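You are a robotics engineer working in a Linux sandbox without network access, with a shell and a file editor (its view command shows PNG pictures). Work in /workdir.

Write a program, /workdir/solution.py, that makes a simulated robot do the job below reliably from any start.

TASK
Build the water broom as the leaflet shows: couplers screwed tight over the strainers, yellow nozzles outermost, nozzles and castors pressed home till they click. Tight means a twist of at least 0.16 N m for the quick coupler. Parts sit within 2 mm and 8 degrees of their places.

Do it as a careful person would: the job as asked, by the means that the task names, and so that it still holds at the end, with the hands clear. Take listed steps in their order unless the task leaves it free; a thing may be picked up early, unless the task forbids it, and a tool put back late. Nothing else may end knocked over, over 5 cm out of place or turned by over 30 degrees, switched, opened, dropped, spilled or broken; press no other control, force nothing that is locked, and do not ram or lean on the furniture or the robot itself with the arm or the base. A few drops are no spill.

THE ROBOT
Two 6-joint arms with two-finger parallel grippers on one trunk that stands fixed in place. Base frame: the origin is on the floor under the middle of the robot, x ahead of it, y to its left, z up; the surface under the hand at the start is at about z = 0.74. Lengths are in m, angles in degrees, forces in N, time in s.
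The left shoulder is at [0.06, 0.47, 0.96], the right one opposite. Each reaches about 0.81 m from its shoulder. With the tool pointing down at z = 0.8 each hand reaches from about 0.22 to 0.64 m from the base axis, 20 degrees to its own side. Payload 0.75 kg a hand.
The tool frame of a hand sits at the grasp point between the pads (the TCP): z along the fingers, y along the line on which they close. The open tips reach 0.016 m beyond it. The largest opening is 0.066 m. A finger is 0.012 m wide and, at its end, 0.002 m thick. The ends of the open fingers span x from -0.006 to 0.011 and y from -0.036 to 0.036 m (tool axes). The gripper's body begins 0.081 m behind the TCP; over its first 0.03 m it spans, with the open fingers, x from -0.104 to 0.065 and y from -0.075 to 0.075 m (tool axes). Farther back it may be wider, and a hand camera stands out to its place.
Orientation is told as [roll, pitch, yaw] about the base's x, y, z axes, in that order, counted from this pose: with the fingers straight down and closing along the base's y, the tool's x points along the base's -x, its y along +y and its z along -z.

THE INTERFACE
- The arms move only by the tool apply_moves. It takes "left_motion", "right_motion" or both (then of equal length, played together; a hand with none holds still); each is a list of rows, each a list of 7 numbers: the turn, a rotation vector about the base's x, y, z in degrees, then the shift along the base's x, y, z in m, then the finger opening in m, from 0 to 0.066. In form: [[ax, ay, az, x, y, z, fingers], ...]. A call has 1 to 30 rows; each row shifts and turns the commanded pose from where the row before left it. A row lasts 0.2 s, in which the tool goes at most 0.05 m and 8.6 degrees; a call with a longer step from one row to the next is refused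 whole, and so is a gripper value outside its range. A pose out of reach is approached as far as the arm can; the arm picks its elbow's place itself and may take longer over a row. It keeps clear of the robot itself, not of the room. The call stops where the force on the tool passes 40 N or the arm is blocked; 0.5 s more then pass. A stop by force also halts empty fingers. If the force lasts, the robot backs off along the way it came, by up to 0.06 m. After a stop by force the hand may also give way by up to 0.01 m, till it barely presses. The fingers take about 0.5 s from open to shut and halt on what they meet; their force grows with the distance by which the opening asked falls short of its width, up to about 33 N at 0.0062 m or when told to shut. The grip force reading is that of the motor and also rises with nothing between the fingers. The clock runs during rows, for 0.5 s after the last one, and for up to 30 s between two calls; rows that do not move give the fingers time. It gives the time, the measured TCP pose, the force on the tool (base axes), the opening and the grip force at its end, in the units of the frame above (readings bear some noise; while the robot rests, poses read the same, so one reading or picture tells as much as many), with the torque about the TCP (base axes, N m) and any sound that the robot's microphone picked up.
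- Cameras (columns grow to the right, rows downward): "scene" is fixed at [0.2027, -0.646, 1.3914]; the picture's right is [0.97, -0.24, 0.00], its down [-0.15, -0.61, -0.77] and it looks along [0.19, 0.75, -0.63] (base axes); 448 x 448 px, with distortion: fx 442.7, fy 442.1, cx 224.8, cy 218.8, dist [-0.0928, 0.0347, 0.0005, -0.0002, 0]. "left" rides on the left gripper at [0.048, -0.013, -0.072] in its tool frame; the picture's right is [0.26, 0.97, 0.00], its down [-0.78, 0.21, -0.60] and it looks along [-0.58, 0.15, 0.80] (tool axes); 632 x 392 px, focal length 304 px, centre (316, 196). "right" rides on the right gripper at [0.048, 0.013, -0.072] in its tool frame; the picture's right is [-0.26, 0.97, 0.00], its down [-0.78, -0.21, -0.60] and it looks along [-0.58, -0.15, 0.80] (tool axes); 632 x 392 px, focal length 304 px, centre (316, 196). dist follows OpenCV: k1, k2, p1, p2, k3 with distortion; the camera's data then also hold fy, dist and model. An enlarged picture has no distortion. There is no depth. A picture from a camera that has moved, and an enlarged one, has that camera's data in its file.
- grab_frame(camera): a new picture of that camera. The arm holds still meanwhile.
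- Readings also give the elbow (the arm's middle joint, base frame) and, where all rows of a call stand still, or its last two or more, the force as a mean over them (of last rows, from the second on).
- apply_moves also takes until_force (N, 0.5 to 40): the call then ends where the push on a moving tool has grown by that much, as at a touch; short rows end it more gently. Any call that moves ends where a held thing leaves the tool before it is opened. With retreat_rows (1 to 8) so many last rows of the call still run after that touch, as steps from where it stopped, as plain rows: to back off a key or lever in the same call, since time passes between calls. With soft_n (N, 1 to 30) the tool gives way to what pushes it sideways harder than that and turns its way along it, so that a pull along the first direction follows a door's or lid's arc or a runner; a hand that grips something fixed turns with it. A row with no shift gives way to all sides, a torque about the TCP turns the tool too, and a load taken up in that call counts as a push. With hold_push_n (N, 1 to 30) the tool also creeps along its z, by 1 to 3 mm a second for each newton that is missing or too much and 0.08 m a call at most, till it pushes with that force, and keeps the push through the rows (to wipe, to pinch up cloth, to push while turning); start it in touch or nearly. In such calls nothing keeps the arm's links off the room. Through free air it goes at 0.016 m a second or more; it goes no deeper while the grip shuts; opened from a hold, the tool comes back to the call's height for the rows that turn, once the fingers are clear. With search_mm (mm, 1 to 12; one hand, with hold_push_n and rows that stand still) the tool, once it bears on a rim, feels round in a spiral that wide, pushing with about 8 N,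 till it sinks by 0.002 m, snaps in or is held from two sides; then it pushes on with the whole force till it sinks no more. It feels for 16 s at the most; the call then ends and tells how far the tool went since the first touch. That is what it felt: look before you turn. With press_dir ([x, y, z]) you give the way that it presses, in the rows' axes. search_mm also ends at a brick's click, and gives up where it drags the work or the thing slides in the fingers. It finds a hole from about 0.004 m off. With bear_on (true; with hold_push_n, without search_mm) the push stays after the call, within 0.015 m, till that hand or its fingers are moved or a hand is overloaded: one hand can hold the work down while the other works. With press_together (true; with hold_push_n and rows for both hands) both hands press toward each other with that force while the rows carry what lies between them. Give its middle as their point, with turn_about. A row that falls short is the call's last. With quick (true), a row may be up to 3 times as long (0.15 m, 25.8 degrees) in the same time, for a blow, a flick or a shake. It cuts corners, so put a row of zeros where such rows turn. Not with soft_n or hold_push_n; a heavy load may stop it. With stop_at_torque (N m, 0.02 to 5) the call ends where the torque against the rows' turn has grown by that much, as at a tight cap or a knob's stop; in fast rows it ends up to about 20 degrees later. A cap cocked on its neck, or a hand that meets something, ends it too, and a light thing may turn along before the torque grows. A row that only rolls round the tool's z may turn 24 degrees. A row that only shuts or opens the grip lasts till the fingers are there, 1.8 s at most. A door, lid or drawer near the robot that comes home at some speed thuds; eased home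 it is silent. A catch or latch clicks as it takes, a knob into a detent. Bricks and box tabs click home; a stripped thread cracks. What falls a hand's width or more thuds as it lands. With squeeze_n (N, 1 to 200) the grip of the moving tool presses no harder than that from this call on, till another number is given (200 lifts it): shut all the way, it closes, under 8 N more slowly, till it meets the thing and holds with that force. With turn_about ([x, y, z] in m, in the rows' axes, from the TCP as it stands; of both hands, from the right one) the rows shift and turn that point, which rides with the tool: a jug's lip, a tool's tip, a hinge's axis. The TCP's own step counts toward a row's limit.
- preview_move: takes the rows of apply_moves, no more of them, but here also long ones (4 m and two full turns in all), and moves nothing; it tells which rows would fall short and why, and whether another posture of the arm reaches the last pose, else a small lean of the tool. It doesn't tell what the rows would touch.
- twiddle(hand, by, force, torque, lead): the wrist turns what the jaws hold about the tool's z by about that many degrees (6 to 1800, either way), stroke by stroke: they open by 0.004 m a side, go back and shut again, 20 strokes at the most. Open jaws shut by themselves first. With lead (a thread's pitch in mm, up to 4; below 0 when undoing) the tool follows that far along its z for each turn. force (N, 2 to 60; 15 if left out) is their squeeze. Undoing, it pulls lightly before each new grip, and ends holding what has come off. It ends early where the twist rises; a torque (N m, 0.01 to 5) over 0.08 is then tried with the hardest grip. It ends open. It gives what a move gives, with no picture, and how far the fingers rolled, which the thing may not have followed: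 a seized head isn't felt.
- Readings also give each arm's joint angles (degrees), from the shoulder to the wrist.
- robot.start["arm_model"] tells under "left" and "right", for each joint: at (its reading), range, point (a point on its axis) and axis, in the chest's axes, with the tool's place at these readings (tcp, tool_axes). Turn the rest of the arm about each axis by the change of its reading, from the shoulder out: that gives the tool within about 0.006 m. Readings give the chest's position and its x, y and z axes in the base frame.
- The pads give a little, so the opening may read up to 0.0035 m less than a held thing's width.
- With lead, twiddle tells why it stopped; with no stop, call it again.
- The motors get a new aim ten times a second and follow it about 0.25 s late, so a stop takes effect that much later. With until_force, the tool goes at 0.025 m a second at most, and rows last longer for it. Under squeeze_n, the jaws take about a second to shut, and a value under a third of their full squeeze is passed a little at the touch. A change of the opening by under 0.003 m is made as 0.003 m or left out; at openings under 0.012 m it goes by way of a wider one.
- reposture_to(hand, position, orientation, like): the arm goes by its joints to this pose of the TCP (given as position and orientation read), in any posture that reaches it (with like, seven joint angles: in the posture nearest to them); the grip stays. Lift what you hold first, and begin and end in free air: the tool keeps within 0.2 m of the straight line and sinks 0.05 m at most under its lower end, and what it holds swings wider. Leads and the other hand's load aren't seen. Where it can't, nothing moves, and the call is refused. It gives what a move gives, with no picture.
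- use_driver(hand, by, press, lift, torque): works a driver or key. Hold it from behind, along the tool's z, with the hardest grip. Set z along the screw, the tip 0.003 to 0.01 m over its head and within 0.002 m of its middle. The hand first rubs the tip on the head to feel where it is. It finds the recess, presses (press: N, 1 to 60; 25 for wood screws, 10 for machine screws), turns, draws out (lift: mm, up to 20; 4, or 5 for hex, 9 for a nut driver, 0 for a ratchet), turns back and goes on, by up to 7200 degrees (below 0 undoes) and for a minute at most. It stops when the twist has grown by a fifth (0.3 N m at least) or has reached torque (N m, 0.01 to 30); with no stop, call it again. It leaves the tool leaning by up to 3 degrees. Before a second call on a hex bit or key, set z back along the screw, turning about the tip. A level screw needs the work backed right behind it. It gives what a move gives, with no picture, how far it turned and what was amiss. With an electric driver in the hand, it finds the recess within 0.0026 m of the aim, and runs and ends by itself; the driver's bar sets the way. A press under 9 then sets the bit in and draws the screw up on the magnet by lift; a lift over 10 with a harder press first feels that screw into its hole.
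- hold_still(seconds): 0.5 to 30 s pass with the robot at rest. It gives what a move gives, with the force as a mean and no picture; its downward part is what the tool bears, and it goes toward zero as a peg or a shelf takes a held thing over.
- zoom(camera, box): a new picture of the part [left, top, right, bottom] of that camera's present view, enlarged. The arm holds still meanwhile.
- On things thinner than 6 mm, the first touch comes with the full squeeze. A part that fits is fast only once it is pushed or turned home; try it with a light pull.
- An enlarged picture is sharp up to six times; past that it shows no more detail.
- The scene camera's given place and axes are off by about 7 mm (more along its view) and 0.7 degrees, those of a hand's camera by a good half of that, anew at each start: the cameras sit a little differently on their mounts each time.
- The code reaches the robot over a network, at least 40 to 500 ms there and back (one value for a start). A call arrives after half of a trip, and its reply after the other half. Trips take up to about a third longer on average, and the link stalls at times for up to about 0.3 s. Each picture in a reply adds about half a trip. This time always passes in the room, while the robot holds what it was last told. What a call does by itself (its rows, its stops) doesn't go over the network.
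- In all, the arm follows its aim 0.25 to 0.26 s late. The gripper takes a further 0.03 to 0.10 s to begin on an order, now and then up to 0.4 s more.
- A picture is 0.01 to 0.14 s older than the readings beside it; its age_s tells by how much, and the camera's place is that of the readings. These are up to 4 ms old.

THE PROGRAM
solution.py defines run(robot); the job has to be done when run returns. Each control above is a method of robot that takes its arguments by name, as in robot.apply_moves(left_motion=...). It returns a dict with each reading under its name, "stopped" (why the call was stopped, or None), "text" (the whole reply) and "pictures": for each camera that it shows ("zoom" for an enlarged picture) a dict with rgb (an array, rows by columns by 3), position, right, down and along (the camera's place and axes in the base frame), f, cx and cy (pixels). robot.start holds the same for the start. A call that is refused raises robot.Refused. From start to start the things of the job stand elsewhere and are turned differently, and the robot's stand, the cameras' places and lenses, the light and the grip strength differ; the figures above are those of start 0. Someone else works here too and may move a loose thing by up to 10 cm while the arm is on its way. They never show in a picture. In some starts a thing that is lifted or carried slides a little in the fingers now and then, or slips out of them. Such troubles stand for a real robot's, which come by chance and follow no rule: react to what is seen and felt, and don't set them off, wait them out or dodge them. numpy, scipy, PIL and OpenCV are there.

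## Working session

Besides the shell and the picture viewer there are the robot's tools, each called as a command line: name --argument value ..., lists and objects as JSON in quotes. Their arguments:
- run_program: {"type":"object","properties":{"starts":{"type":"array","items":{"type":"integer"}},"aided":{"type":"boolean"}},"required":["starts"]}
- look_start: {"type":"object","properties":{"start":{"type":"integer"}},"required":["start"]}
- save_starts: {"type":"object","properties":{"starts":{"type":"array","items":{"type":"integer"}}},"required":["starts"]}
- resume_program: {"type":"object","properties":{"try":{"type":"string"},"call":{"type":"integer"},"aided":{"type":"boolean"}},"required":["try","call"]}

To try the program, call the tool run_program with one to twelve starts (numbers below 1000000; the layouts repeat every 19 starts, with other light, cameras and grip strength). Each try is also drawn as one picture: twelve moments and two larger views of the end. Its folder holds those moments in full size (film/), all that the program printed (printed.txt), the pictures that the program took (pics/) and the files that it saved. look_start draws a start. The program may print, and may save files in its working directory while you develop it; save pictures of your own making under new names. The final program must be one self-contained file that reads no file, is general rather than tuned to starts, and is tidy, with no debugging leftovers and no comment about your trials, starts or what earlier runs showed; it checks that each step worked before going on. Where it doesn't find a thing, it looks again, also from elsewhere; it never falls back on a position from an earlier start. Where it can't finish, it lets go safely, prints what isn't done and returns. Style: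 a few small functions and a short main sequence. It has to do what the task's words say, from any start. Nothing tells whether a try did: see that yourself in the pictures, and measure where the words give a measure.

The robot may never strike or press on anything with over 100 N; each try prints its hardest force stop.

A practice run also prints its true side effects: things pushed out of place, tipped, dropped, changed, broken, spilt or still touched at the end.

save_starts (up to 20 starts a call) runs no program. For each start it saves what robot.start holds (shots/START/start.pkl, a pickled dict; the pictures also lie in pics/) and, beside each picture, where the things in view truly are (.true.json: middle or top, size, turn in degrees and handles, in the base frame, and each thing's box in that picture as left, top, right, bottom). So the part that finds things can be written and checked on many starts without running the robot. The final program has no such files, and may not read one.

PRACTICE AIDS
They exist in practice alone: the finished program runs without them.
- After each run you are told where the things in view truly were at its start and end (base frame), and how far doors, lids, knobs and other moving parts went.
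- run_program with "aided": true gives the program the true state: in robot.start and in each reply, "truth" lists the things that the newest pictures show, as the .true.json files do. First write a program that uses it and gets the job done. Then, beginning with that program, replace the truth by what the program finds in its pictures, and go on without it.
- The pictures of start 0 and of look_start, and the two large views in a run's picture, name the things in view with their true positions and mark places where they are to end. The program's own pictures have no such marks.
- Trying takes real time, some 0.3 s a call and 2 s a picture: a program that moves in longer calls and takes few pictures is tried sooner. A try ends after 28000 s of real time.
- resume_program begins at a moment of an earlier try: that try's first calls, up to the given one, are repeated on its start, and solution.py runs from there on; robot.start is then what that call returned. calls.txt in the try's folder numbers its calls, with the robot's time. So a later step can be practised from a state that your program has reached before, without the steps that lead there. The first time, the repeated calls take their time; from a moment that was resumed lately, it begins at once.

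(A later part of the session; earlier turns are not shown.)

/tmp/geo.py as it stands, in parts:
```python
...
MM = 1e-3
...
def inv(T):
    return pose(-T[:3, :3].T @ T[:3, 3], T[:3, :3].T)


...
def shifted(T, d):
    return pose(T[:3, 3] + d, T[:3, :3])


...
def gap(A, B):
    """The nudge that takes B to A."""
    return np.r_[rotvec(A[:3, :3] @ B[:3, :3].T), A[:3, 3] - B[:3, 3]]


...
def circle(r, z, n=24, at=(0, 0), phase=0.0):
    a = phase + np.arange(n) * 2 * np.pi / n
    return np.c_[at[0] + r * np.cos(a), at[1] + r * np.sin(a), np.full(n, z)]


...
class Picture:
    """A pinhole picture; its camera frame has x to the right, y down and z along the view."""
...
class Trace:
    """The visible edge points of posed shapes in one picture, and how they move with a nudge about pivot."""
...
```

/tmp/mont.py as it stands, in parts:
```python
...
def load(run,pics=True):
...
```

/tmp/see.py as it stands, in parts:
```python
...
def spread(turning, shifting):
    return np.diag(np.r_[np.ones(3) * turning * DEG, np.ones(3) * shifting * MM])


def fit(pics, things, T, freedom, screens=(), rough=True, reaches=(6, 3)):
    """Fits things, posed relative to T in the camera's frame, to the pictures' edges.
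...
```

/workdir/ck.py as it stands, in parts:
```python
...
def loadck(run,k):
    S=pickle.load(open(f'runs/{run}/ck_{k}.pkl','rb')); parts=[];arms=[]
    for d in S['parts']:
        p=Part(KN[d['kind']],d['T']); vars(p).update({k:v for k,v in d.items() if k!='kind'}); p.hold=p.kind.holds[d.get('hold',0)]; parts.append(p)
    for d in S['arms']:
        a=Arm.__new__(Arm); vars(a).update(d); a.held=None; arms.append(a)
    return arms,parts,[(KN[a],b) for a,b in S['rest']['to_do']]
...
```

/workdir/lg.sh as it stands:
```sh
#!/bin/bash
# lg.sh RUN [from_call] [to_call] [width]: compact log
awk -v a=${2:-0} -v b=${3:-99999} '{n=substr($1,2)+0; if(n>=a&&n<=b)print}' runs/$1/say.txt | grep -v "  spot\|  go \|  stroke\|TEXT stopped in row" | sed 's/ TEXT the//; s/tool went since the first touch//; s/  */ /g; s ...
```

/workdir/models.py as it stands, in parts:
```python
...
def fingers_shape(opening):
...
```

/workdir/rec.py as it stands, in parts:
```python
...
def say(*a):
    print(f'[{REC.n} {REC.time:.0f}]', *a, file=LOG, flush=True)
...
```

run_program --starts '[42,44,50,49,47,46,40,48,51,55,56,45]' --aided false

```text
start 42: the program ran to its end; ended at 639 s after 289 calls; force stops 0; side effects: none; picture: runs/031_start42/film.png
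truly, at the start (base frame, m): jet strainer middle [0.301, -0.059, 0.75], turned 33.0 degrees; jet strainer middle [0.501, 0.019, 0.75], turned -61.0 degrees; jet strainer middle [0.475, 0.235, 0.75], turned 33.0 degrees; jet strainer middle [0.492, -0.268, 0.75], turned -134.0 degrees; height spacer middle [0.497, 0.097, 0.747], turned 172.0 degrees; height spacer middle [0.337, -0.187, 0.747], turned -93.0 degrees; quick coupler middle [0.339, -0.237, 0.753], turned -176.0 degrees; quick coupler middle [0.351, 0.213, 0.753], turned -10.0 degrees; quick coupler middle [0.3, -0.15, 0.753], turned -68.0 degrees; quick coupler middle [0.486, 0.148, 0.753], turned 171.0 degrees; yellow nozzle middle [0.351, 0.114, 0.75], turned 21.0 degrees; green nozzle middle [0.345, 0.067, 0.75], turned -62.0 degrees; green nozzle middle [0.349, 0.016, 0.75], turned 127.0 degrees; yellow nozzle middle [0.565, -0.226, 0.75], turned -162.0 degrees; swivel castor middle [0.436, -0.003, 0.752], turned -57.0 degrees; swivel castor middle [0.391, -0.137, 0.769], turned 68.0 degrees
truly, at the end (base frame, m): jet strainer middle [0.55, 0.078, 0.785], turned 160.0 degrees; jet strainer middle [0.551, -0.033, 0.785], turned -30.0 degrees; jet strainer middle [0.475, 0.235, 0.75], turned 33.0 degrees; jet strainer middle [0.551, 0.023, 0.785], turned -131.0 degrees; height spacer middle [0.497, 0.097, 0.747], turned 172.0 degrees; height spacer middle [0.337, -0.187, 0.747], turned -93.0 degrees; quick coupler middle [0.339, -0.237, 0.753], turned -176.0 degrees; quick coupler middle [0.351, 0.213, 0.753], turned -10.0 degrees; quick coupler middle [0.3, -0.15, 0.753], turned -68.0 degrees; quick coupler middle [0.486, 0.148, 0.753], turned 171.0 degrees; green nozzle middle [0.345,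 0.067, 0.75], turned -62.0 degrees; green nozzle middle [0.349, 0.016, 0.75], turned 127.0 degrees; yellow nozzle middle [0.565, -0.226, 0.75], turned -162.0 degrees; swivel castor middle [0.436, -0.003, 0.752], turned -57.0 degrees; swivel castor middle [0.391, -0.137, 0.769], turned 68.0 degrees; adjusting knob middle [0.505, 0.53, 0.853], turned -90.0 degrees
Stopped: a strainer could not be fitted. Not done: 13

start 44: the program ran to its end; ended at 1355 s after 564 calls; force stops 5, the hardest at 49 N; side effects: none; picture: runs/031_start44/film.png
truly, at the start (base frame, m): jet strainer middle [0.333, 0.038, 0.75], turned -27.0 degrees; jet strainer middle [0.544, -0.022, 0.75], turned 126.0 degrees; jet strainer middle [0.553, -0.169, 0.75], turned 155.0 degrees; jet strainer middle [0.344, 0.14, 0.75], turned -40.0 degrees; height spacer middle [0.385, 0.082, 0.747], turned 28.0 degrees; height spacer middle [0.496, 0.128, 0.764], turned 138.0 degrees; quick coupler middle [0.343, 0.23, 0.753], turned 144.0 degrees; quick coupler middle [0.398, 0.137, 0.753], turned -81.0 degrees; quick coupler middle [0.532, 0.043, 0.753], turned 51.0 degrees; quick coupler middle [0.463, 0.034, 0.753], turned -43.0 degrees; yellow nozzle middle [0.353, -0.025, 0.75], turned 35.0 degrees; green nozzle middle [0.615, 0.36, 0.75], turned -34.0 degrees; green nozzle middle [0.598, -0.201, 0.75], turned -171.0 degrees; yellow nozzle middle [0.547, 0.129, 0.75], turned -122.0 degrees; swivel castor middle [0.535, 0.21, 0.758], turned -54.0 degrees; swivel castor middle [0.397, -0.217, 0.752], turned 86.0 degrees
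truly, at the end (base frame, m): height spacer middle [0.385, 0.082, 0.747], turned 28.0 degrees; height spacer middle [0.496, 0.128, 0.764], turned 138.0 degrees; quick coupler middle [0.343, 0.23, 0.753], turned 144.0 degrees; quick coupler middle [0.6, -0.039, 0.792], turned -146.0 degrees; quick coupler middle [0.465, -0.037, 0.77], turned 113.0 degrees; yellow nozzle middle [0.353, -0.025, 0.75], turned 35.0 degrees; green nozzle middle [0.615, 0.36, 0.75], turned -34.0 degrees; green nozzle middle [0.598, -0.201, 0.75], turned -171.0 degrees; swivel castor middle [0.535, 0.21, 0.758], turned -54.0 degrees; swivel castor middle [0.397, -0.217, 0.752], turned 86.0 degrees; scrap dish middle [0.435, 0.43, 0.752], turned -90.0 degrees; new piston middle [0.595, 0.445, 0.79], turned -90.0 degrees
Stopped: a coupler could not be fitted. Not done: 10

start 50: the program ran to its end; ended at 1206 s after 447 calls; force stops 2, the hardest at 54 N; side effects: none; picture: runs/031_start50/film.png
truly, at the start (base frame, m): jet strainer middle [0.505, 0.077, 0.75], turned -165.0 degrees; jet strainer middle [0.499, 0.168, 0.75], turned 143.0 degrees; jet strainer middle [0.406, 0.058, 0.75], turned 118.0 degrees; jet strainer middle [0.454, 0.019, 0.75], turned -13.0 degrees; height spacer middle [0.353, 0.294, 0.747], turned 23.0 degrees; height spacer middle [0.418, -0.073, 0.764], turned -65.0 degrees; quick coupler middle [0.318, 0.021, 0.753], turned -7.0 degrees; quick coupler middle [0.471, 0.29, 0.753], turned 4.0 degrees; quick coupler middle [0.313, -0.147, 0.753], turned 30.0 degrees; quick coupler middle [0.478, -0.213, 0.753], turned -99.0 degrees; yellow nozzle middle [0.298, 0.099, 0.75], turned 65.0 degrees; green nozzle middle [0.354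, 0.086, 0.75], turned -105.0 degrees; green nozzle middle [0.54, -0.195, 0.75], turned -93.0 degrees; yellow nozzle middle [0.445, 0.06, 0.75], turned -97.0 degrees; swivel castor middle [0.294, 0.199, 0.752], turned 172.0 degrees; swivel castor middle [0.308, -0.082, 0.752], turned -27.0 degrees
truly, at the end (base frame, m): jet strainer middle [0.55, 0.018, 0.785], turned 144.0 degrees; jet strainer middle [0.499, 0.168, 0.75], turned 143.0 degrees; jet strainer middle [0.401, 0.135, 0.767], turned 77.0 degrees; jet strainer middle [0.424, 0.034, 0.75], turned 123.0 degrees; height spacer middle [0.418, -0.073, 0.764], turned -65.0 degrees; quick coupler middle [0.32, 0.026, 0.753], turned 46.0 degrees; quick coupler middle [0.471, 0.29, 0.753], turned 4.0 degrees; quick coupler middle [0.478, -0.213, 0.753], turned -99.0 degrees; green nozzle middle [0.354, 0.086, 0.75], turned -105.0 degrees; green nozzle middle [0.54, -0.195, 0.75], turned -93.0 degrees; yellow nozzle middle [0.445, 0.06, 0.75], turned -97.0 degrees; swivel castor middle [0.308, -0.082, 0.752], turned -27.0 degrees; scrap dish middle [0.385, 0.43, 0.752], turned -90.0 degrees; new piston middle [0.545, 0.445, 0.79], turned -90.0 degrees
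Stopped: a strainer could not be fitted. Not done: 15

start 49: the program ran to its end; ended at 1727 s after 741 calls; force stops 0; side effects: none; picture: runs/031_start49/film.png
truly, at the start (base frame, m): jet strainer middle [0.487, 0.0, 0.75], turned 32.0 degrees; jet strainer middle [0.328, 0.064, 0.75], turned 149.0 degrees; jet strainer middle [0.34, 0.209, 0.747], turned 87.0 degrees; jet strainer middle [0.547, -0.271, 0.75], turned 35.0 degrees; height spacer middle [0.343, -0.098, 0.747], turned 81.0 degrees; height spacer middle [0.437, 0.034, 0.764], turned -173.0 degrees; quick coupler middle [0.327, -0.193, 0.753], turned 165.0 degrees; quick coupler middle [0.492, -0.185, 0.753], turned -101.0 degrees; quick coupler middle [0.425, -0.014, 0.753], turned -25.0 degrees; quick coupler middle [0.397, 0.165, 0.77], turned 167.0 degrees; yellow nozzle middle [0.494, -0.114, 0.75], turned 154.0 degrees; green nozzle middle [0.299, -0.045, 0.75], turned 134.0 degrees; green nozzle middle [0.357, 0.012, 0.75], turned -7.0 degrees; yellow nozzle middle [0.472, -0.061, 0.75], turned -105.0 degrees; swivel castor middle [0.486, 0.127, 0.752], turned 166.0 degrees; swivel castor middle [0.385, -0.261, 0.752], turned -17.0 degrees
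truly, at the end (base frame, m): height spacer middle [0.551, -0.155, 0.781], turned 74.0 degrees; height spacer middle [0.55, 0.145, 0.781], turned -118.0 degrees; quick coupler middle [0.55, 0.023, 0.792], turned -150.0 degrees; quick coupler middle [0.55, -0.089, 0.792], turned -164.0 degrees; quick coupler middle [0.55, 0.079, 0.792], turned 119.0 degrees; yellow nozzle middle [0.55, 0.079, 0.81], turned 159.0 degrees; green nozzle middle [0.55, 0.023, 0.811], turned -105.0 degrees; green nozzle middle [0.55, -0.033, 0.81], turned -147.0 degrees; yellow nozzle middle [0.55, -0.089, 0.81], turned -41.0 degrees; swivel castor middle [0.55, 0.148, 0.822], turned 92.0 degrees; swivel castor middle [0.551, -0.152, 0.822], turned 90.0 degrees; adjusting knob middle [0.505, 0.53, 0.853], turned -90.0 degrees; scrap dish middle [0.385, 0.38, 0.752], turned -90.0 degrees; new piston middle [0.545, 0.395, 0.79], turned -90.0 degrees

start 47: the program ran to its end; ended at 2224 s after 864 calls; force stops 0; side effects: none; picture: runs/031_start47/film.png
truly, at the start (base frame, m): jet strainer middle [0.357, 0.029, 0.75], turned 144.0 degrees; jet strainer middle [0.368, -0.157, 0.75], turned 15.0 degrees; jet strainer middle [0.31, -0.082, 0.75], turned 103.0 degrees; jet strainer middle [0.357, -0.037, 0.75], turned -22.0 degrees; height spacer middle [0.366, 0.359, 0.747], turned 13.0 degrees; height spacer middle [0.412, -0.075, 0.764], turned -58.0 degrees; quick coupler middle [0.362, -0.11, 0.769], turned -178.0 degrees; quick coupler middle [0.503, 0.361, 0.753], turned -155.0 degrees; quick coupler middle [0.505, -0.162, 0.753], turned -25.0 degrees; quick coupler middle [0.413, 0.097, 0.753], turned -80.0 degrees; yellow nozzle middle [0.283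, 0.1, 0.75], turned 138.0 degrees; green nozzle middle [0.498, 0.13, 0.75], turned -107.0 degrees; green nozzle middle [0.326, 0.178, 0.75], turned 117.0 degrees; yellow nozzle middle [0.478, -0.039, 0.75], turned 109.0 degrees; swivel castor middle [0.436, 0.2, 0.769], turned 163.0 degrees; swivel castor middle [0.496, 0.037, 0.755], turned -47.0 degrees
truly, at the end (base frame, m): height spacer middle [0.549, 0.245, 0.781], turned -38.0 degrees; height spacer middle [0.549, -0.055, 0.781], turned -121.0 degrees; quick coupler middle [0.55, 0.179, 0.792], turned -7.0 degrees; quick coupler middle [0.55, 0.123, 0.792], turned 108.0 degrees; quick coupler middle [0.55, 0.011, 0.792], turned -156.0 degrees; quick coupler middle [0.55, 0.067, 0.792], turned -91.0 degrees; yellow nozzle middle [0.55, 0.011, 0.811], turned 107.0 degrees; green nozzle middle [0.55, 0.123, 0.81], turned -174.0 degrees; green nozzle middle [0.55, 0.067, 0.811], turned 117.0 degrees; yellow nozzle middle [0.55, 0.179, 0.811], turned 40.0 degrees; swivel castor middle [0.55, 0.248, 0.822], turned 91.0 degrees; swivel castor middle [0.549, -0.052, 0.822], turned 93.0 degrees; scrap dish middle [0.385, 0.48, 0.752], turned -90.0 degrees; adjusting knob middle [0.505, 0.63, 0.853], turned -90.0 degrees; new piston middle [0.545, 0.495, 0.79], turned -90.0 degrees

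start 46: the program ran to its end; ended at 1744 s after 739 calls; force stops 0; side effects: none; picture: runs/031_start46/film.png
truly, at the start (base frame, m): jet strainer middle [0.329, 0.091, 0.75], turned -51.0 degrees; jet strainer middle [0.586, 0.382, 0.75], turned 49.0 degrees; jet strainer middle [0.536, 0.366, 0.75], turned 145.0 degrees; height spacer middle [0.436, 0.429, 0.747], turned 43.0 degrees; height spacer middle [0.306, 0.244, 0.747], turned 16.0 degrees; quick coupler middle [0.482, 0.278, 0.753], turned 9.0 degrees; quick coupler middle [0.294, 0.026, 0.753], turned -178.0 degrees; quick coupler middle [0.319, 0.173, 0.753], turned -149.0 degrees; quick coupler middle [0.349, -0.061, 0.753], turned -101.0 degrees; yellow nozzle middle [0.481, -0.006, 0.75], turned -27.0 degrees; green nozzle middle [0.476, 0.341, 0.75], turned 55.0 degrees; green nozzle middle [0.356, 0.034, 0.75], turned -54.0 degrees; yellow nozzle middle [0.286, -0.036, 0.75], turned 31.0 degrees; swivel castor middle [0.414, 0.124, 0.763], turned 160.0 degrees; swivel castor middle [0.384, 0.188, 0.769], turned 131.0 degrees; scrap dish middle [0.385, 0.53, 0.752], turned -90.0 degrees
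truly, at the end (base frame, m): height spacer middle [0.549, 0.296, 0.781], turned -98.0 degrees; quick coupler middle [0.549, 0.229, 0.792], turned -168.0 degrees; quick coupler middle [0.549, 0.173, 0.792], turned 116.0 degrees; yellow nozzle middle [0.549, 0.229, 0.811], turned -117.0 degrees; swivel castor middle [0.549, 0.298, 0.822], turned 91.0 degrees; scrap dish middle [0.385, 0.53, 0.752], turned -90.0 degrees; adjusting knob middle [0.505, 0.68, 0.853], turned -90.0 degrees; new piston middle [0.545, 0.545, 0.79], turned -90.0 degrees; diaphragm plate middle [0.595, -0.475, 0.748], turned -90.0 degrees

start 40: the program ran to its end; ended at 1816 s after 814 calls; force stops 0; side effects: none; picture: runs/031_start40/film.png
truly, at the start (base frame, m): jet strainer middle [0.514, 0.372, 0.75], turned -178.0 degrees; jet strainer middle [0.435, 0.044, 0.75], turned 174.0 degrees; jet strainer middle [0.584, -0.176, 0.75], turned 48.0 degrees; jet strainer middle [0.424, -0.216, 0.75], turned -23.0 degrees; height spacer middle [0.357, -0.012, 0.747], turned 15.0 degrees; height spacer middle [0.499, 0.06, 0.747], turned -144.0 degrees; quick coupler middle [0.339, -0.164, 0.753], turned -39.0 degrees; quick coupler middle [0.46, 0.32, 0.753], turned 25.0 degrees; quick coupler middle [0.431, 0.167, 0.77], turned -24.0 degrees; quick coupler middle [0.429, -0.039, 0.77], turned -116.0 degrees; yellow nozzle middle [0.3, 0.115, 0.75], turned -82.0 degrees; green nozzle middle [0.511, 0.314, 0.75], turned -8.0 degrees; green nozzle middle [0.494, 0.008, 0.75], turned 21.0 degrees; yellow nozzle middle [0.346, 0.184, 0.75], turned 150.0 degrees; swivel castor middle [0.343, -0.066, 0.759], turned 85.0 degrees; swivel castor middle [0.356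, 0.045, 0.752], turned -27.0 degrees
truly, at the end (base frame, m): height spacer middle [0.55, 0.194, 0.781], turned -108.0 degrees; height spacer middle [0.55, -0.105, 0.781], turned -136.0 degrees; quick coupler middle [0.55, -0.04, 0.792], turned -167.0 degrees; quick coupler middle [0.55, 0.072, 0.792], turned 143.0 degrees; quick coupler middle [0.55, 0.016, 0.792], turned 141.0 degrees; quick coupler middle [0.55, 0.128, 0.792], turned 110.0 degrees; yellow nozzle middle [0.55, -0.04, 0.811], turned 125.0 degrees; green nozzle middle [0.55, 0.072, 0.811], turned 115.0 degrees; green nozzle middle [0.55, 0.016, 0.81], turned -110.0 degrees; yellow nozzle middle [0.55, 0.128, 0.811], turned 103.0 degrees; swivel castor middle [0.55, -0.103, 0.822], turned 91.0 degrees; swivel castor middle [0.55, 0.197, 0.822], turned 94.0 degrees; scrap dish middle [0.385, 0.43, 0.752], turned -90.0 degrees; new piston middle [0.545, 0.445, 0.79], turned -90.0 degrees

start 48: the program ran to its end; ended at 2138 s after 972 calls; force stops 0; side effects: none; picture: runs/031_start48/film.png
truly, at the start (base frame, m): jet strainer middle [0.263, -0.198, 0.75], turned 96.0 degrees; jet strainer middle [0.439, 0.295, 0.75], turned 89.0 degrees; jet strainer middle [0.37, 0.317, 0.75], turned 11.0 degrees; jet strainer middle [0.48, -0.037, 0.75], turned 176.0 degrees; height spacer middle [0.496, -0.106, 0.747], turned 45.0 degrees; height spacer middle [0.332, -0.11, 0.747], turned -114.0 degrees; quick coupler middle [0.494, 0.077, 0.753], turned -18.0 degrees; quick coupler middle [0.347, -0.173, 0.753], turned -157.0 degrees; quick coupler middle [0.345, 0.007, 0.753], turned -96.0 degrees; quick coupler middle [0.3, 0.113, 0.753], turned -30.0 degrees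; yellow nozzle middle [0.3, 0.278, 0.75], turned 71.0 degrees; green nozzle middle [0.495, 0.032, 0.75], turned 124.0 degrees; green nozzle middle [0.494, 0.229, 0.75], turned -101.0 degrees; yellow nozzle middle [0.393, 0.057, 0.75], turned -52.0 degrees; swivel castor middle [0.313, 0.209, 0.752], turned 174.0 degrees; swivel castor middle [0.469, -0.188, 0.757], turned -158.0 degrees
truly, at the end (base frame, m): height spacer middle [0.55, 0.194, 0.781], turned 103.0 degrees; height spacer middle [0.549, -0.105, 0.781], turned -7.0 degrees; quick coupler middle [0.55, 0.129, 0.792], turned -179.0 degrees; quick coupler middle [0.55, 0.073, 0.792], turned -126.0 degrees; quick coupler middle [0.55, 0.017, 0.792], turned 164.0 degrees; quick coupler middle [0.55, -0.039, 0.792], turned -155.0 degrees; yellow nozzle middle [0.549, -0.039, 0.811], turned 165.0 degrees; green nozzle middle [0.55, 0.073, 0.81], turned 179.0 degrees; green nozzle middle [0.55, 0.016, 0.812], turned -156.0 degrees; yellow nozzle middle [0.55, 0.129, 0.811], turned 96.0 degrees; swivel castor middle [0.55, -0.102, 0.822], turned 87.0 degrees; swivel castor middle [0.313, 0.001, 0.757], turned 180.0 degrees; adjusting knob middle [0.505, 0.58, 0.853], turned -90.0 degrees; scrap dish middle [0.385, 0.43, 0.752], turned -90.0 degrees; new piston middle [0.545, 0.445, 0.79], turned -90.0 degrees; diaphragm plate middle [0.595, -0.575, 0.748], turned -90.0 degrees
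Stopped: a castor could not be fitted. Not done: 1

start 51: the program ran to its end; ended at 1928 s after 779 calls; force stops 1, the hardest at 40 N; side effects: none; picture: runs/031_start51/film.png
truly, at the start (base frame, m): jet strainer middle [0.322, 0.104, 0.75], turned 0.0 degrees; jet strainer middle [0.284, 0.111, 0.75], turned -64.0 degrees; jet strainer middle [0.41, -0.008, 0.75], turned -25.0 degrees; jet strainer middle [0.31, -0.148, 0.75], turned 71.0 degrees; height spacer middle [0.398, -0.08, 0.764], turned -3.0 degrees; height spacer middle [0.359, 0.005, 0.747], turned 118.0 degrees; quick coupler middle [0.445, 0.247, 0.753], turned 132.0 degrees; quick coupler middle [0.495, 0.12, 0.753], turned -58.0 degrees; quick coupler middle [0.383, -0.263, 0.753], turned 100.0 degrees; quick coupler middle [0.495, -0.145, 0.753], turned 86.0 degrees; yellow nozzle middle [0.278, 0.214, 0.75], turned 52.0 degrees; green nozzle middle [0.313, 0.036, 0.75], turned 51.0 degrees; green nozzle middle [0.316, -0.024, 0.75], turned -107.0 degrees; yellow nozzle middle [0.274, -0.085, 0.75], turned 17.0 degrees; swivel castor middle [0.451, 0.009, 0.752], turned 72.0 degrees; swivel castor middle [0.491, -0.255, 0.752], turned -173.0 degrees
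truly, at the end (base frame, m): height spacer middle [0.55, 0.145, 0.781], turned 5.0 degrees; height spacer middle [0.55, -0.154, 0.781], turned 140.0 degrees; quick coupler middle [0.55, -0.033, 0.792], turned -103.0 degrees; quick coupler middle [0.55, 0.079, 0.792], turned 118.0 degrees; quick coupler middle [0.55, 0.023, 0.792], turned -131.0 degrees; quick coupler middle [0.55, -0.089, 0.792], turned -151.0 degrees; yellow nozzle middle [0.55, -0.089, 0.811], turned -160.0 degrees; green nozzle middle [0.55, 0.023, 0.811], turned -108.0 degrees; green nozzle middle [0.55, -0.033, 0.81], turned 149.0 degrees; yellow nozzle middle [0.55, 0.079, 0.81], turned -179.0 degrees; swivel castor middle [0.55, 0.148, 0.823], turned 93.0 degrees; swivel castor middle [0.55, -0.152, 0.822], turned 89.0 degrees; adjusting knob middle [0.505, 0.53, 0.853], turned -90.0 degrees; scrap dish middle [0.385, 0.38, 0.752], turned -90.0 degrees; new piston middle [0.545, 0.395, 0.79], turned -90.0 degrees

start 55: the program ran to its end; ended at 1578 s after 728 calls; force stops 0; side effects: none; picture: runs/031_start55/film.png
truly, at the start (base frame, m): jet strainer middle [0.479, 0.068, 0.75], turned 110.0 degrees; jet strainer middle [0.476, 0.161, 0.75], turned -107.0 degrees; jet strainer middle [0.503, 0.033, 0.75], turned 81.0 degrees; jet strainer middle [0.286, -0.195, 0.75], turned 38.0 degrees; height spacer middle [0.313, 0.173, 0.747], turned -14.0 degrees; height spacer middle [0.323, -0.12, 0.747], turned -76.0 degrees; quick coupler middle [0.318, 0.26, 0.753], turned -81.0 degrees; quick coupler middle [0.355, 0.192, 0.761], turned -156.0 degrees; quick coupler middle [0.347, -0.04, 0.753], turned 16.0 degrees; quick coupler middle [0.417,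 -0.08, 0.77], turned 20.0 degrees; yellow nozzle middle [0.273, 0.168, 0.75], turned 86.0 degrees; green nozzle middle [0.567, 0.31, 0.75], turned -121.0 degrees; green nozzle middle [0.387, -0.213, 0.75], turned -30.0 degrees; yellow nozzle middle [0.297, 0.012, 0.75], turned 119.0 degrees; swivel castor middle [0.443, -0.005, 0.769], turned -32.0 degrees; swivel castor middle [0.455, -0.199, 0.759], turned -8.0 degrees
truly, at the end (base frame, m): height spacer middle [0.55, 0.195, 0.781], turned 16.0 degrees; height spacer middle [0.549, -0.104, 0.781], turned 120.0 degrees; quick coupler middle [0.55, 0.073, 0.792], turned 154.0 degrees; quick coupler middle [0.55, 0.129, 0.792], turned 109.0 degrees; yellow nozzle middle [0.549, 0.13, 0.811], turned 170.0 degrees; yellow nozzle middle [0.549, -0.039, 0.811], turned -109.0 degrees; swivel castor middle [0.549, -0.102, 0.822], turned 91.0 degrees; swivel castor middle [0.55, 0.198, 0.822], turned 88.0 degrees; scrap dish middle [0.385, 0.43, 0.752], turned -90.0 degrees; new piston middle [0.545, 0.445, 0.79], turned -90.0 degrees; diaphragm plate middle [0.595, -0.575, 0.748], turned -90.0 degrees

start 56: the program ran to its end; ended at 722 s after 318 calls; force stops 20, the hardest at 54 N; side effects: none; picture: runs/031_start56/film.png
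truly, at the start (base frame, m): jet strainer middle [0.54, -0.234, 0.75], turned -140.0 degrees; jet strainer middle [0.365, 0.005, 0.75], turned -126.0 degrees; jet strainer middle [0.496, 0.289, 0.75], turned -73.0 degrees; jet strainer middle [0.574, -0.23, 0.75], turned 96.0 degrees; height spacer middle [0.5, -0.144, 0.747], turned -65.0 degrees; height spacer middle [0.45, 0.074, 0.764], turned -63.0 degrees; quick coupler middle [0.407, 0.274, 0.753], turned 54.0 degrees; quick coupler middle [0.41, -0.182, 0.77], turned -128.0 degrees; quick coupler middle [0.3, 0.153, 0.753], turned -117.0 degrees; quick coupler middle [0.491, -0.284, 0.753], turned -167.0 degrees; yellow nozzle middle [0.326, -0.106, 0.75], turned -31.0 degrees; green nozzle middle [0.287, -0.014, 0.75], turned -23.0 degrees; green nozzle middle [0.282, -0.264, 0.75], turned -144.0 degrees; yellow nozzle middle [0.354, -0.297, 0.75], turned -74.0 degrees; swivel castor middle [0.442, 0.157, 0.769], turned 136.0 degrees; swivel castor middle [0.449, -0.005, 0.752], turned 46.0 degrees
truly, at the end (base frame, m): jet strainer middle [0.549, -0.033, 0.785], turned -145.0 degrees; jet strainer middle [0.549, 0.023, 0.785], turned -134.0 degrees; jet strainer middle [0.263, 0.304, 0.746], turned 129.0 degrees; jet strainer middle [0.55, 0.079, 0.785], turned 68.0 degrees; height spacer middle [0.5, -0.144, 0.747], turned -65.0 degrees; height spacer middle [0.45, 0.074, 0.764], turned -63.0 degrees; quick coupler middle [0.407, 0.274, 0.753], turned 54.0 degrees; quick coupler middle [0.41, -0.182, 0.77], turned -128.0 degrees; quick coupler middle [0.3, 0.153, 0.753], turned -117.0 degrees; quick coupler middle [0.491, -0.284, 0.753], turned -167.0 degrees; yellow nozzle middle [0.326,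 -0.106, 0.75], turned -31.0 degrees; green nozzle middle [0.287, -0.014, 0.75], turned -23.0 degrees; green nozzle middle [0.282, -0.264, 0.75], turned -144.0 degrees; yellow nozzle middle [0.354, -0.297, 0.75], turned -74.0 degrees; swivel castor middle [0.442, 0.157, 0.769], turned 136.0 degrees; swivel castor middle [0.449, -0.005, 0.752], turned 46.0 degrees
Stopped: a strainer could not be fitted. Not done: 13

start 45: the program ran to its end; ended at 1973 s after 753 calls; force stops 0; side effects: none; picture: runs/031_start45/film.png
truly, at the start (base frame, m): jet strainer middle [0.305, 0.095, 0.75], turned -178.0 degrees; jet strainer middle [0.338, 0.099, 0.75], turned 37.0 degrees; jet strainer middle [0.306, -0.247, 0.75], turned -165.0 degrees; jet strainer middle [0.506, -0.197, 0.75], turned 63.0 degrees; height spacer middle [0.492, 0.092, 0.747], turned -13.0 degrees; height spacer middle [0.303, -0.054, 0.747], turned -166.0 degrees; quick coupler middle [0.483, 0.199, 0.753], turned -83.0 degrees; quick coupler middle [0.479, -0.098, 0.753], turned 180.0 degrees; quick coupler middle [0.396, 0.182, 0.769], turned -50.0 degrees; quick coupler middle [0.332, -0.089, 0.753], turned 180.0 degrees; yellow nozzle middle [0.48, 0.053, 0.75], turned 132.0 degrees; green nozzle middle [0.278, 0.032, 0.75], turned 38.0 degrees; green nozzle middle [0.283, -0.165, 0.75], turned -144.0 degrees; yellow nozzle middle [0.542, -0.251, 0.75], turned 141.0 degrees; swivel castor middle [0.453, 0.25, 0.752], turned -121.0 degrees; swivel castor middle [0.395, -0.182, 0.769], turned 112.0 degrees
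truly, at the end (base frame, m): height spacer middle [0.549, 0.145, 0.781], turned -27.0 degrees; height spacer middle [0.549, -0.154, 0.781], turned -29.0 degrees; quick coupler middle [0.549, -0.089, 0.792], turned -166.0 degrees; quick coupler middle [0.549, 0.079, 0.792], turned 161.0 degrees; quick coupler middle [0.549, 0.023, 0.792], turned 135.0 degrees; quick coupler middle [0.549, -0.033, 0.792], turned -44.0 degrees; yellow nozzle middle [0.549, -0.089, 0.81], turned -94.0 degrees; green nozzle middle [0.549, -0.033, 0.811], turned 88.0 degrees; green nozzle middle [0.549, 0.023, 0.811], turned -114.0 degrees; yellow nozzle middle [0.549, 0.079, 0.81], turned 120.0 degrees; swivel castor middle [0.549, 0.148, 0.822], turned 90.0 degrees; swivel castor middle [0.549, -0.152, 0.823], turned 90.0 degrees; adjusting knob middle [0.505, 0.53, 0.853], turned -90.0 degrees; scrap dish middle [0.385, 0.38, 0.752], turned -90.0 degrees; new piston middle [0.545, 0.395, 0.79], turned -90.0 degrees
```

```bash
cd /workdir && cat > sm.sh <<'E'
#!/bin/bash
# sm.sh NNN: summary of each start
for d in runs/$1_start*; do echo "== $d: $(grep END $d/say.txt | cut -c1-60) moves $(grep -c '] move ' $d/say.txt)"; grep "MISHAP\|STUCK\|Traceback" $d/say.txt | sed 's/^\[\([0-9]*\) [0-9]*\] MISHAP \(the \)\?/\1 /' | awk '{n=$1; $1=""; a[$0]=a[$0]" "n} END{for(k in a) print "  "k":"a[k]}' | cut -c1-150; done
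E
./sm.sh 031
```

```text
== runs/031_start40: [814 1816] END 0 1816.1 cpu 170.745873343 moves 21
   spacer did not go onto its seat: 726
   fingers did not get hold of the yellow nozzle: 559
== runs/031_start42: [289 639] END 13 639.0 cpu 116.12066269 moves 24
   633] STUCK a strainer could not be fitted: [288
   fingers did not get hold of the strainer: 41 48 55 130 138 145 187 195 202 211 218 226 235 242 249 256 264 272 279 288
   strainer is no longer where it was: 88
== runs/031_start44: [564 1355] END 10 1354.7 cpu 158.823127304 moves 29
   left hand did not get to its place: 319
   coupler lies otherwise than it was seen: 554
   fingers did not get hold of the coupler: 177 286 294 302 310 318 440 448 456 464 472 500 508 516 550 563
   coupler is no longer where it was: 521
   1350] STUCK a coupler could not be fitted: [563
   strainer slipped out of the fingers: 80
== runs/031_start45: [753 1973] END 0 1973.0 cpu 177.501963337 moves 27
   left hand did not get to its place: 324 578
   fingers did not get hold of the strainer: 41
   right hand did not get to its place: 435
   strainer lies otherwise than it was seen: 91
   green nozzle is no longer where it was: 529
== runs/031_start46: [739 1744] END 0 1744.1 cpu 237.150984548 moves 28
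   castor lies otherwise than it was seen: 695
   left hand did not get to its place: 537
   strainer lies otherwise than it was seen: 122
   strainer is no longer where it was: 38
== runs/031_start47: [864 2223] END 0 2223.4 cpu 229.943134779 moves 29
   left hand did not get to its place: 467
   coupler lies badly in the fingers: 286 369
   yellow nozzle lies otherwise than it was seen: 711
   coupler slipped out of the fingers: 469
   spacer lies badly in the fingers: 769
   fingers did not get hold of the yellow nozzle: 708
   coupler does not sit right: 182 517
== runs/031_start48: [972 2137] END 1 2137.4 cpu 194.775456677 moves 37
   2120] STUCK a castor could not be fitted: [965
   no castor was found that can be taken: 844 892 939
   fingers did not get hold of the yellow nozzle: 650
   coupler does not sit right: 277
== runs/031_start49: [741 1727] END 0 1727.1 cpu 193.234324408 moves 24
   yellow nozzle lies otherwise than it was seen: 571
   fingers did not get hold of the yellow nozzle: 567
   strainer lies otherwise than it was seen: 65
   strainer is no longer where it was: 57
== runs/031_start50: [447 1206] END 15 1206.4 cpu 157.048940979 moves 15
   1182] STUCK a strainer could not be fitted: [438
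   strainer lies badly in the fingers: 75 103
   fingers did not get hold of the strainer: 92 118 148
   strainer cannot be fitted as it lies in the fingers: 127
   strainer lies otherwise than it was seen: 84 227
   strainer did not go onto its seat: 218 302 382 438
   strainer is no longer where it was: 59 137
== runs/031_start51: [779 1928] END 0 1928.1 cpu 156.027745101 moves 22
   strainer is no longer where it was: 82
== runs/031_start55: [728 1578] END 0 1577.6 cpu 137.716067687 moves 20
   fingers did not get hold of the coupler: 210
== runs/031_start56: [318 722] END 13 721.9 cpu 147.912740931 moves 19
   no strainer was found that can be taken: 194
   fingers did not get hold of the strainer: 47 215 224 233 241 250 258 267 275 284 292 300 309 317
   717] STUCK a strainer could not be fitted: [317
   strainer is no longer where it was: 137
   strainer slipped out of the fingers: 63
```

```bash
cd /workdir && ./lg.sh 031_start42 33 60 190; ./lg.sh 031_start42 186 204 190; echo; ./lg.sh 031_start44 278 320 190
```

```text
[33 60] checkpoint 0
[33 60] move strainer [-248.8 -54.5 10.] [0. -0. 1.] left tilt 57 direct True merit 2.02
[37 74] look strainer 1.09 [-0.8 -0.4 0. -0.1 1.6 0.8] at [-249. -52.8 0.8] [0.1 0.1 10.] bench True 0.79 511 11 [-1.8 -1. -0.8 1.2 -19.1 5.2]
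[39 78] settled [0.1 -0. -0.4 -0.2 -0.2 0.3] [0.9 1.2 0.1]
[40 80] width 0.0 want 13.4
[41 83] MISHAP the fingers did not get hold of the strainer
[41 83] move strainer [-74.6 240.3 10.1] [0. 0. 1.] left tilt 33 direct True merit 2.0
[44 92] look strainer 1.11 [0.3 -0.5 -0. 1.6 0.2 -1.5] at [-73.1 240.4 -1.4] [0.1 -0. 10.] bench True 0.73 267 1 [0.1 0.3 -0.5 3.8 -0.1 -2.9]
[46 96] settled [-0.1 0.4 0.9 -0.2 -0.1 0.9] [-0.2 0. -0.2]
[47 98] width 0.0 want 13.4
[48 101] MISHAP the fingers did not get hold of the strainer
[48 101] move strainer [-49.2 24.9 10.] [0. -0. 1.] left tilt 33 direct True merit 1.97
[51 108] look strainer 1.13 [0. -0.5 -0. 0.9 -0.9 -0.8] at [-48.5 24. -0.8] [0. -0. 10.] bench True 0.82 779 1 [-0.1 0.1 -0.1 2.2 -0.8 -1.1]
[53 112] settled [0.1 0.5 0.4 0.2 1.1 -0.3] [-0.9 1. -1.1]
[54 113] width 0.0 want 13.4
[55 116] MISHAP the fingers did not get hold of the strainer
[55 116] move strainer [-58.3 -262.7 10.] [0. -0. 1.] right tilt 57 direct True merit 1.73
[60 132] look strainer 1.1 [0.3 -0.7 -0. 0.5 -0.2 -0.6] at [-57.9 -262.8 -0.6] [-0. -0.1 10.] bench True 0.71 641 1 [-1.4 1.2 -0.3 -5.4 -5.7 -4.3]
[186 414] width 0.0 want 13.4
[187 416] MISHAP the fingers did not get hold of the strainer
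[187 416] move strainer [-74.5 240.9 9.6] [0. -0. 1.] left tilt 15 direct False merit 2.11
[190 423] look strainer 1.11 [-0.5 -0.1 0. -0.4 -0.5 0.9] at [-75. 240.4 0.5] [0.1 0.1 10.] bench True 0.9 237 1 [-0.4 -0.2 -0.2 -1.2 0. 0.6]
[193 428] settled [0.6 -0.4 0.7 1. 0. -0.2] [1.3 -0.4 -1.2]
[194 430] width 0.0 want 13.4
[195 433] MISHAP the fingers did not get hold of the strainer
[195 433] move strainer [-74.9 240.4 10.5] [0. 0. 1.] left tilt 15 direct False merit 2.11
[198 438] look strainer 1.05 [0.6 0. -0. 0.3 -0.3 -0.4] at [-74.7 240.1 0.1] [0.1 -0.1 10.] bench True 0.73 195 1 [0.8 -0. -0.1 -0.8 -1.2 -0.]
[200 443] settled [0.7 -0.1 0.2 -0. -0.5 0.1] [2.4 -1. -1.2]
[201 444] width 0.0 want 13.4
[202 447] MISHAP the fingers did not get hold of the strainer
[202 447] move strainer [-74.6 240. 10.1] [0. -0. 1.] left tilt -15 direct False merit 2.13

[278 634] checkpoint 5
[278 634] move coupler [-203.2 89.9 14.8] [-0.2 1. 0.] left tilt 90 direct False merit 2.55
[281 645] look coupler 1.03 [0.5 -0.4 -0.4 1.3 2.1 -2.3] at [-199.1 74.5 11.7] [-1.6 9.9 0.5] bench True 0.94 173 1 [0.1 -0.2 0. 2.3 1.1 0.8]
[285 653] settled [1.8 0.8 -0. -2.2 0.3 -4.7] [-6.9 9.3 27.4]
[285 653] width 45.6 want 35.5
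[286 656] MISHAP the fingers did not get hold of the coupler
[286 656] move coupler [-255.8 184.6 11.4] [0.8 -0.6 0.] left tilt 70 direct False merit 2.19
[289 667] look coupler 0.93 [-0.5 -0.4 -0.1 -0.3 0.8 1.] at [-270.4 196. 11.8] [8. -5.9 0.4] bench True 0.82 161 1 [-0.1 0.2 -0. 0.8 0.8 0.9]
[293 675] settled [0.2 0.2 -0.1 -0.7 1. -4.] [-5.6 2.7 25.3]
[293 675] width 37.1 want 25.7
[294 678] MISHAP the fingers did not get hold of the coupler
[294 678] move coupler [-256.1 185.4 12.5] [0.8 -0.6 0.] left tilt 90 direct False merit 2.57
[297 686] look coupler 0.93 [0.4 0.6 0.4 -0.4 -0.4 1.2] at [-270.8 195.5 13.1] [8.1 -5.9 0.3] bench True 0.83 389 1 [-0.1 0.8 0.2 0. 0.8 1.4]
[301 694] TEXT stops so far: 1, the hardest at 48 N
[301 694] settled [-0.2 0.7 1.2 0.9 0.8 -5.] [-1.2 -0.6 4.7]
[301 694] width 37.4 want 25.7
[302 697] TEXT stops so far: 1, the hardest at 48 N
[302 697] MISHAP the fingers did not get hold of the coupler
[302 697] move coupler [-201.8 92. 12.6] [-0.2 1. 0.1] left tilt 90 direct False merit 1.96
[303 708] TEXT stops so far: 1, the hardest at 48 N
[305 708] look coupler 1.01 [-0.2 0.1 -0.1 -0.2 0.4 0.9] at [-199.2 74.9 12.5] [-1.5 9.9 0.5] bench True 0.95 273 1 [0.4 0. 0.2 0.5 1. 1.5]
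[306 711] TEXT stops so far: 1, the hardest at 48 N
[307 713] TEXT stops so far: 1, the hardest at 48 N
[308 714] TEXT stops so far: 1, the hardest at 48 N
[309 715] TEXT stops so far: 2, the hardest at 49 N
[309 715] settled [1.4 -0.8 0.8 1.6 2.2 -5.7] [-1.1 1. 6.4]
[309 715] width 46.4 want 35.5
[310 718] TEXT stops so far: 2, the hardest at 49 N
[310 718] MISHAP the fingers did not get hold of the coupler
[310 718] move coupler [-136.8 -12.7 14.] [-0.7 -0.7 0.] left tilt 90 direct False merit 1.14
[311 726] TEXT stops so far: 2, the hardest at 49 N
[313 726] look coupler 0.97 [-0.5 0.5 0.2 0.1 0.7 -2.1] at [-123.7 0.2 11.8] [-7.3 -6.9 0.1] bench True 0.87 615 1 [0.2 0.4 0.2 0.8 0.3 0.6]
[314 730] TEXT stops so far: 2, the hardest at 49 N
[315 731] TEXT stops so far: 2, the hardest at 49 N
[316 733] TEXT stops so far: 3, the hardest at 49 N
[317 734] TEXT stops so far: 3, the hardest at 49 N
[317 734] settled [1.8 1.3 0.1 -1.4 1.5 -8.2] [-2. 2.3 1.3]
[317 734] width 39.8 want 27.6
[318 737] TEXT stops so far: 3, the hardest at 49 N
[318 737] MISHAP the fingers did not get hold of the coupler
[318 737] move coupler [-256.5 185.1 13.5] [0.8 -0.6 0.] left tilt -125 direct False merit 1.89
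[319 747] TEXT left hand out of reach, approached as far as the arm can: row 20 (row 20: the arm can't take that pose from th
[319 747] TEXT stops so far: 3, the hardest at 49 N
[319 747] MISHAP the left hand did not get to its place
[319 747] move coupler [-202. 92.4 13.4] [-0.2 1. 0.] left tilt 90 direct False merit 1.44
[320 757] TEXT stops so far: 3, the hardest at 49 N
```

```bash
cd /workdir && export OMP_NUM_THREADS=1 OPENBLAS_NUM_THREADS=1 && cat > t19.py <<'E'
from ck import *
import cv2
tiles=[]
for s in (42,44,50,56,40,45,46,47,48,49,51,55):
    run=f'031_start{s}'; arms,parts,_=loadck(run,0); L=load(run,False)
    for a in arms:
        p=dict(L[0][2]['pictures'][a.hand]); p['rgb']=cv2.imdecode(p['jpg'],1); pic=Picture(p); w=L[0][2][a.hand+'_width']
        F=[(fingers_shape(w),np.eye(4))]
        fits=[fit([pic],F,shifted(inv(a.told_mount),np.array([dx,dy,0])*MM),spread(0.1,3)) for dx in(-4,0,4) for dy in(-4,0,4)]
        print(s,a.hand,gap(inv(a.mount),inv(a.told_mount))[3:]*1e3,'fits',[(round(float(f[1]),2),*(gap(f[0],inv(a.told_mount))[3:]*1e3).round().astype(int).tolist()) for f in sorted(fits,key=lambda f:-f[1])[::3]])
        if s in(42,44,50,56) and a.hand=='left':
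            img=cv2.resize(p['rgb'][...,::-1],None,fx=2,fy=2); t=Trace(pic,[(F[0][0],inv(a.mount))],np.zeros(3))
            for u,v in t.uv: cv2.circle(img,(int(2*u+1),int(2*v+1)),1,(0,255,0),-1)
            tiles.append(img[300:700,60:1200])
cv2.imwrite('v/a.png',np.vstack(tiles))
E
python3 t19.py
```

```text
42 left [-3.3 -5.5  1.8] fits [(0.78, -3, -5, 2), (0.71, -2, 0, 1), (0.43, 4, 5, -1)]
42 right [ 1.2  2.2 -0.3] fits [(0.99, 0, 2, 5), (0.6, -2, 4, 0), (0.32, -5, -4, 1)]
44 left [ 3.2 -2.  -4.2] fits [(0.73, 3, -2, -4), (0.57, 0, -2, 3), (0.49, 5, 0, -1)]
44 right [ 4.9  0.3 -0.7] fits [(0.55, 0, 1, 1), (0.51, 0, 1, 0), (0.15, -3, -3, 1)]
50 left [ 4.  -4.2  2.3] fits [(0.71, 4, -4, 2), (0.59, 5, 2, 1), (0.22, -6, -5, 1)]
50 right [-1.3 -0.5 -1.7] fits [(0.54, -1, 0, -2), (0.39, -1, -5, 0), (0.3, -4, -6, -1)]
56 left [ 4.7 -0.8 -1.8] fits [(0.69, 5, -1, -2), (0.6, -1, -3, 0), (0.4, 3, 2, 0)]
56 right [-1.7 -1.8  3.4] fits [(0.99, -2, -2, 3), (0.59, -1, 1, 0), (0.32, 4, 3, 0)]
40 left [-3.9  1.6 -2.9] fits [(0.96, -4, 2, -3), (0.54, -3, -4, 2), (0.29, 3, 2, -1)]
40 right [-0.3 -3.4  3.2] fits [(0.94, 0, -3, 3), (0.56, -2, -3, -2), (0.46, -1, 3, 0)]
45 left [ 0.2 -1.2  1.7] fits [(0.98, 0, -1, 2), (0.67, 0, 0, 1), (0.4, -2, 3, 2)]
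45 right [-3.   6.1 -0.6] fits [(0.99, -3, 6, -1), (0.36, -2, 0, -1), (0.22, 0, -6, -1)]
46 left [-1.7  1.6 -1.7] fits [(0.99, -2, 2, -2), (0.57, -2, 2, -1), (0.29, 1, -4, -2)]
46 right [0.  1.1 2.2] fits [(0.66, 0, 1, 2), (0.55, 0, 1, 2), (0.27, 5, -4, 0)]
47 left [ 2.6 -1.8 -1.3] fits [(0.68, 3, -2, -1), (0.55, 4, 2, 0), (0.42, 0, 3, -1)]
47 right [ 0.6 -0.4 -1. ] fits [(0.99, 1, 0, -1), (0.79, 1, 0, -1), (0.34, -4, 2, 0)]
48 left [ 3.2 -4.  -2.6] fits [(0.97, 3, -4, -3), (0.41, 1, 1, -3), (0.35, -1, 2, 0)]
48 right [-0.8 -0.1  1.8] fits [(0.99, -1, 0, 2), (0.58, 0, 4, -2), (0.3, 0, -6, 1)]
49 left [-0.7 -5.4  0.4] fits [(0.98, -1, -5, 0), (0.47, 1, 4, 1), (0.22, 4, 0, -1)]
49 right [ 3.3 -2.3  1.8] fits [(0.98, 3, -2, 2), (0.85, 3, -3, 2), (0.43, 2, 3, 2)]
51 left [-0.1 -0.1 -3.2] fits [(0.99, 0, 0, -3), (0.57, 1, 4, -3), (0.47, 0, -4, 0)]
51 right [ 2.5  2.2 -0.9] fits [(0.67, 2, 2, -1), (0.57, -1, 3, 2), (0.28, 3, -4, -1)]
55 left [-2.8 -1.9  0.1] fits [(0.94, -3, -2, 0), (0.51, -2, -3, -1), (0.37, 4, 5, -1)]
55 right [ 1.9 -3.9  0.7] fits [(0.99, 2, -4, 1), (0.56, 2, 0, 0), (0.42, -5, 4, -2)]
```

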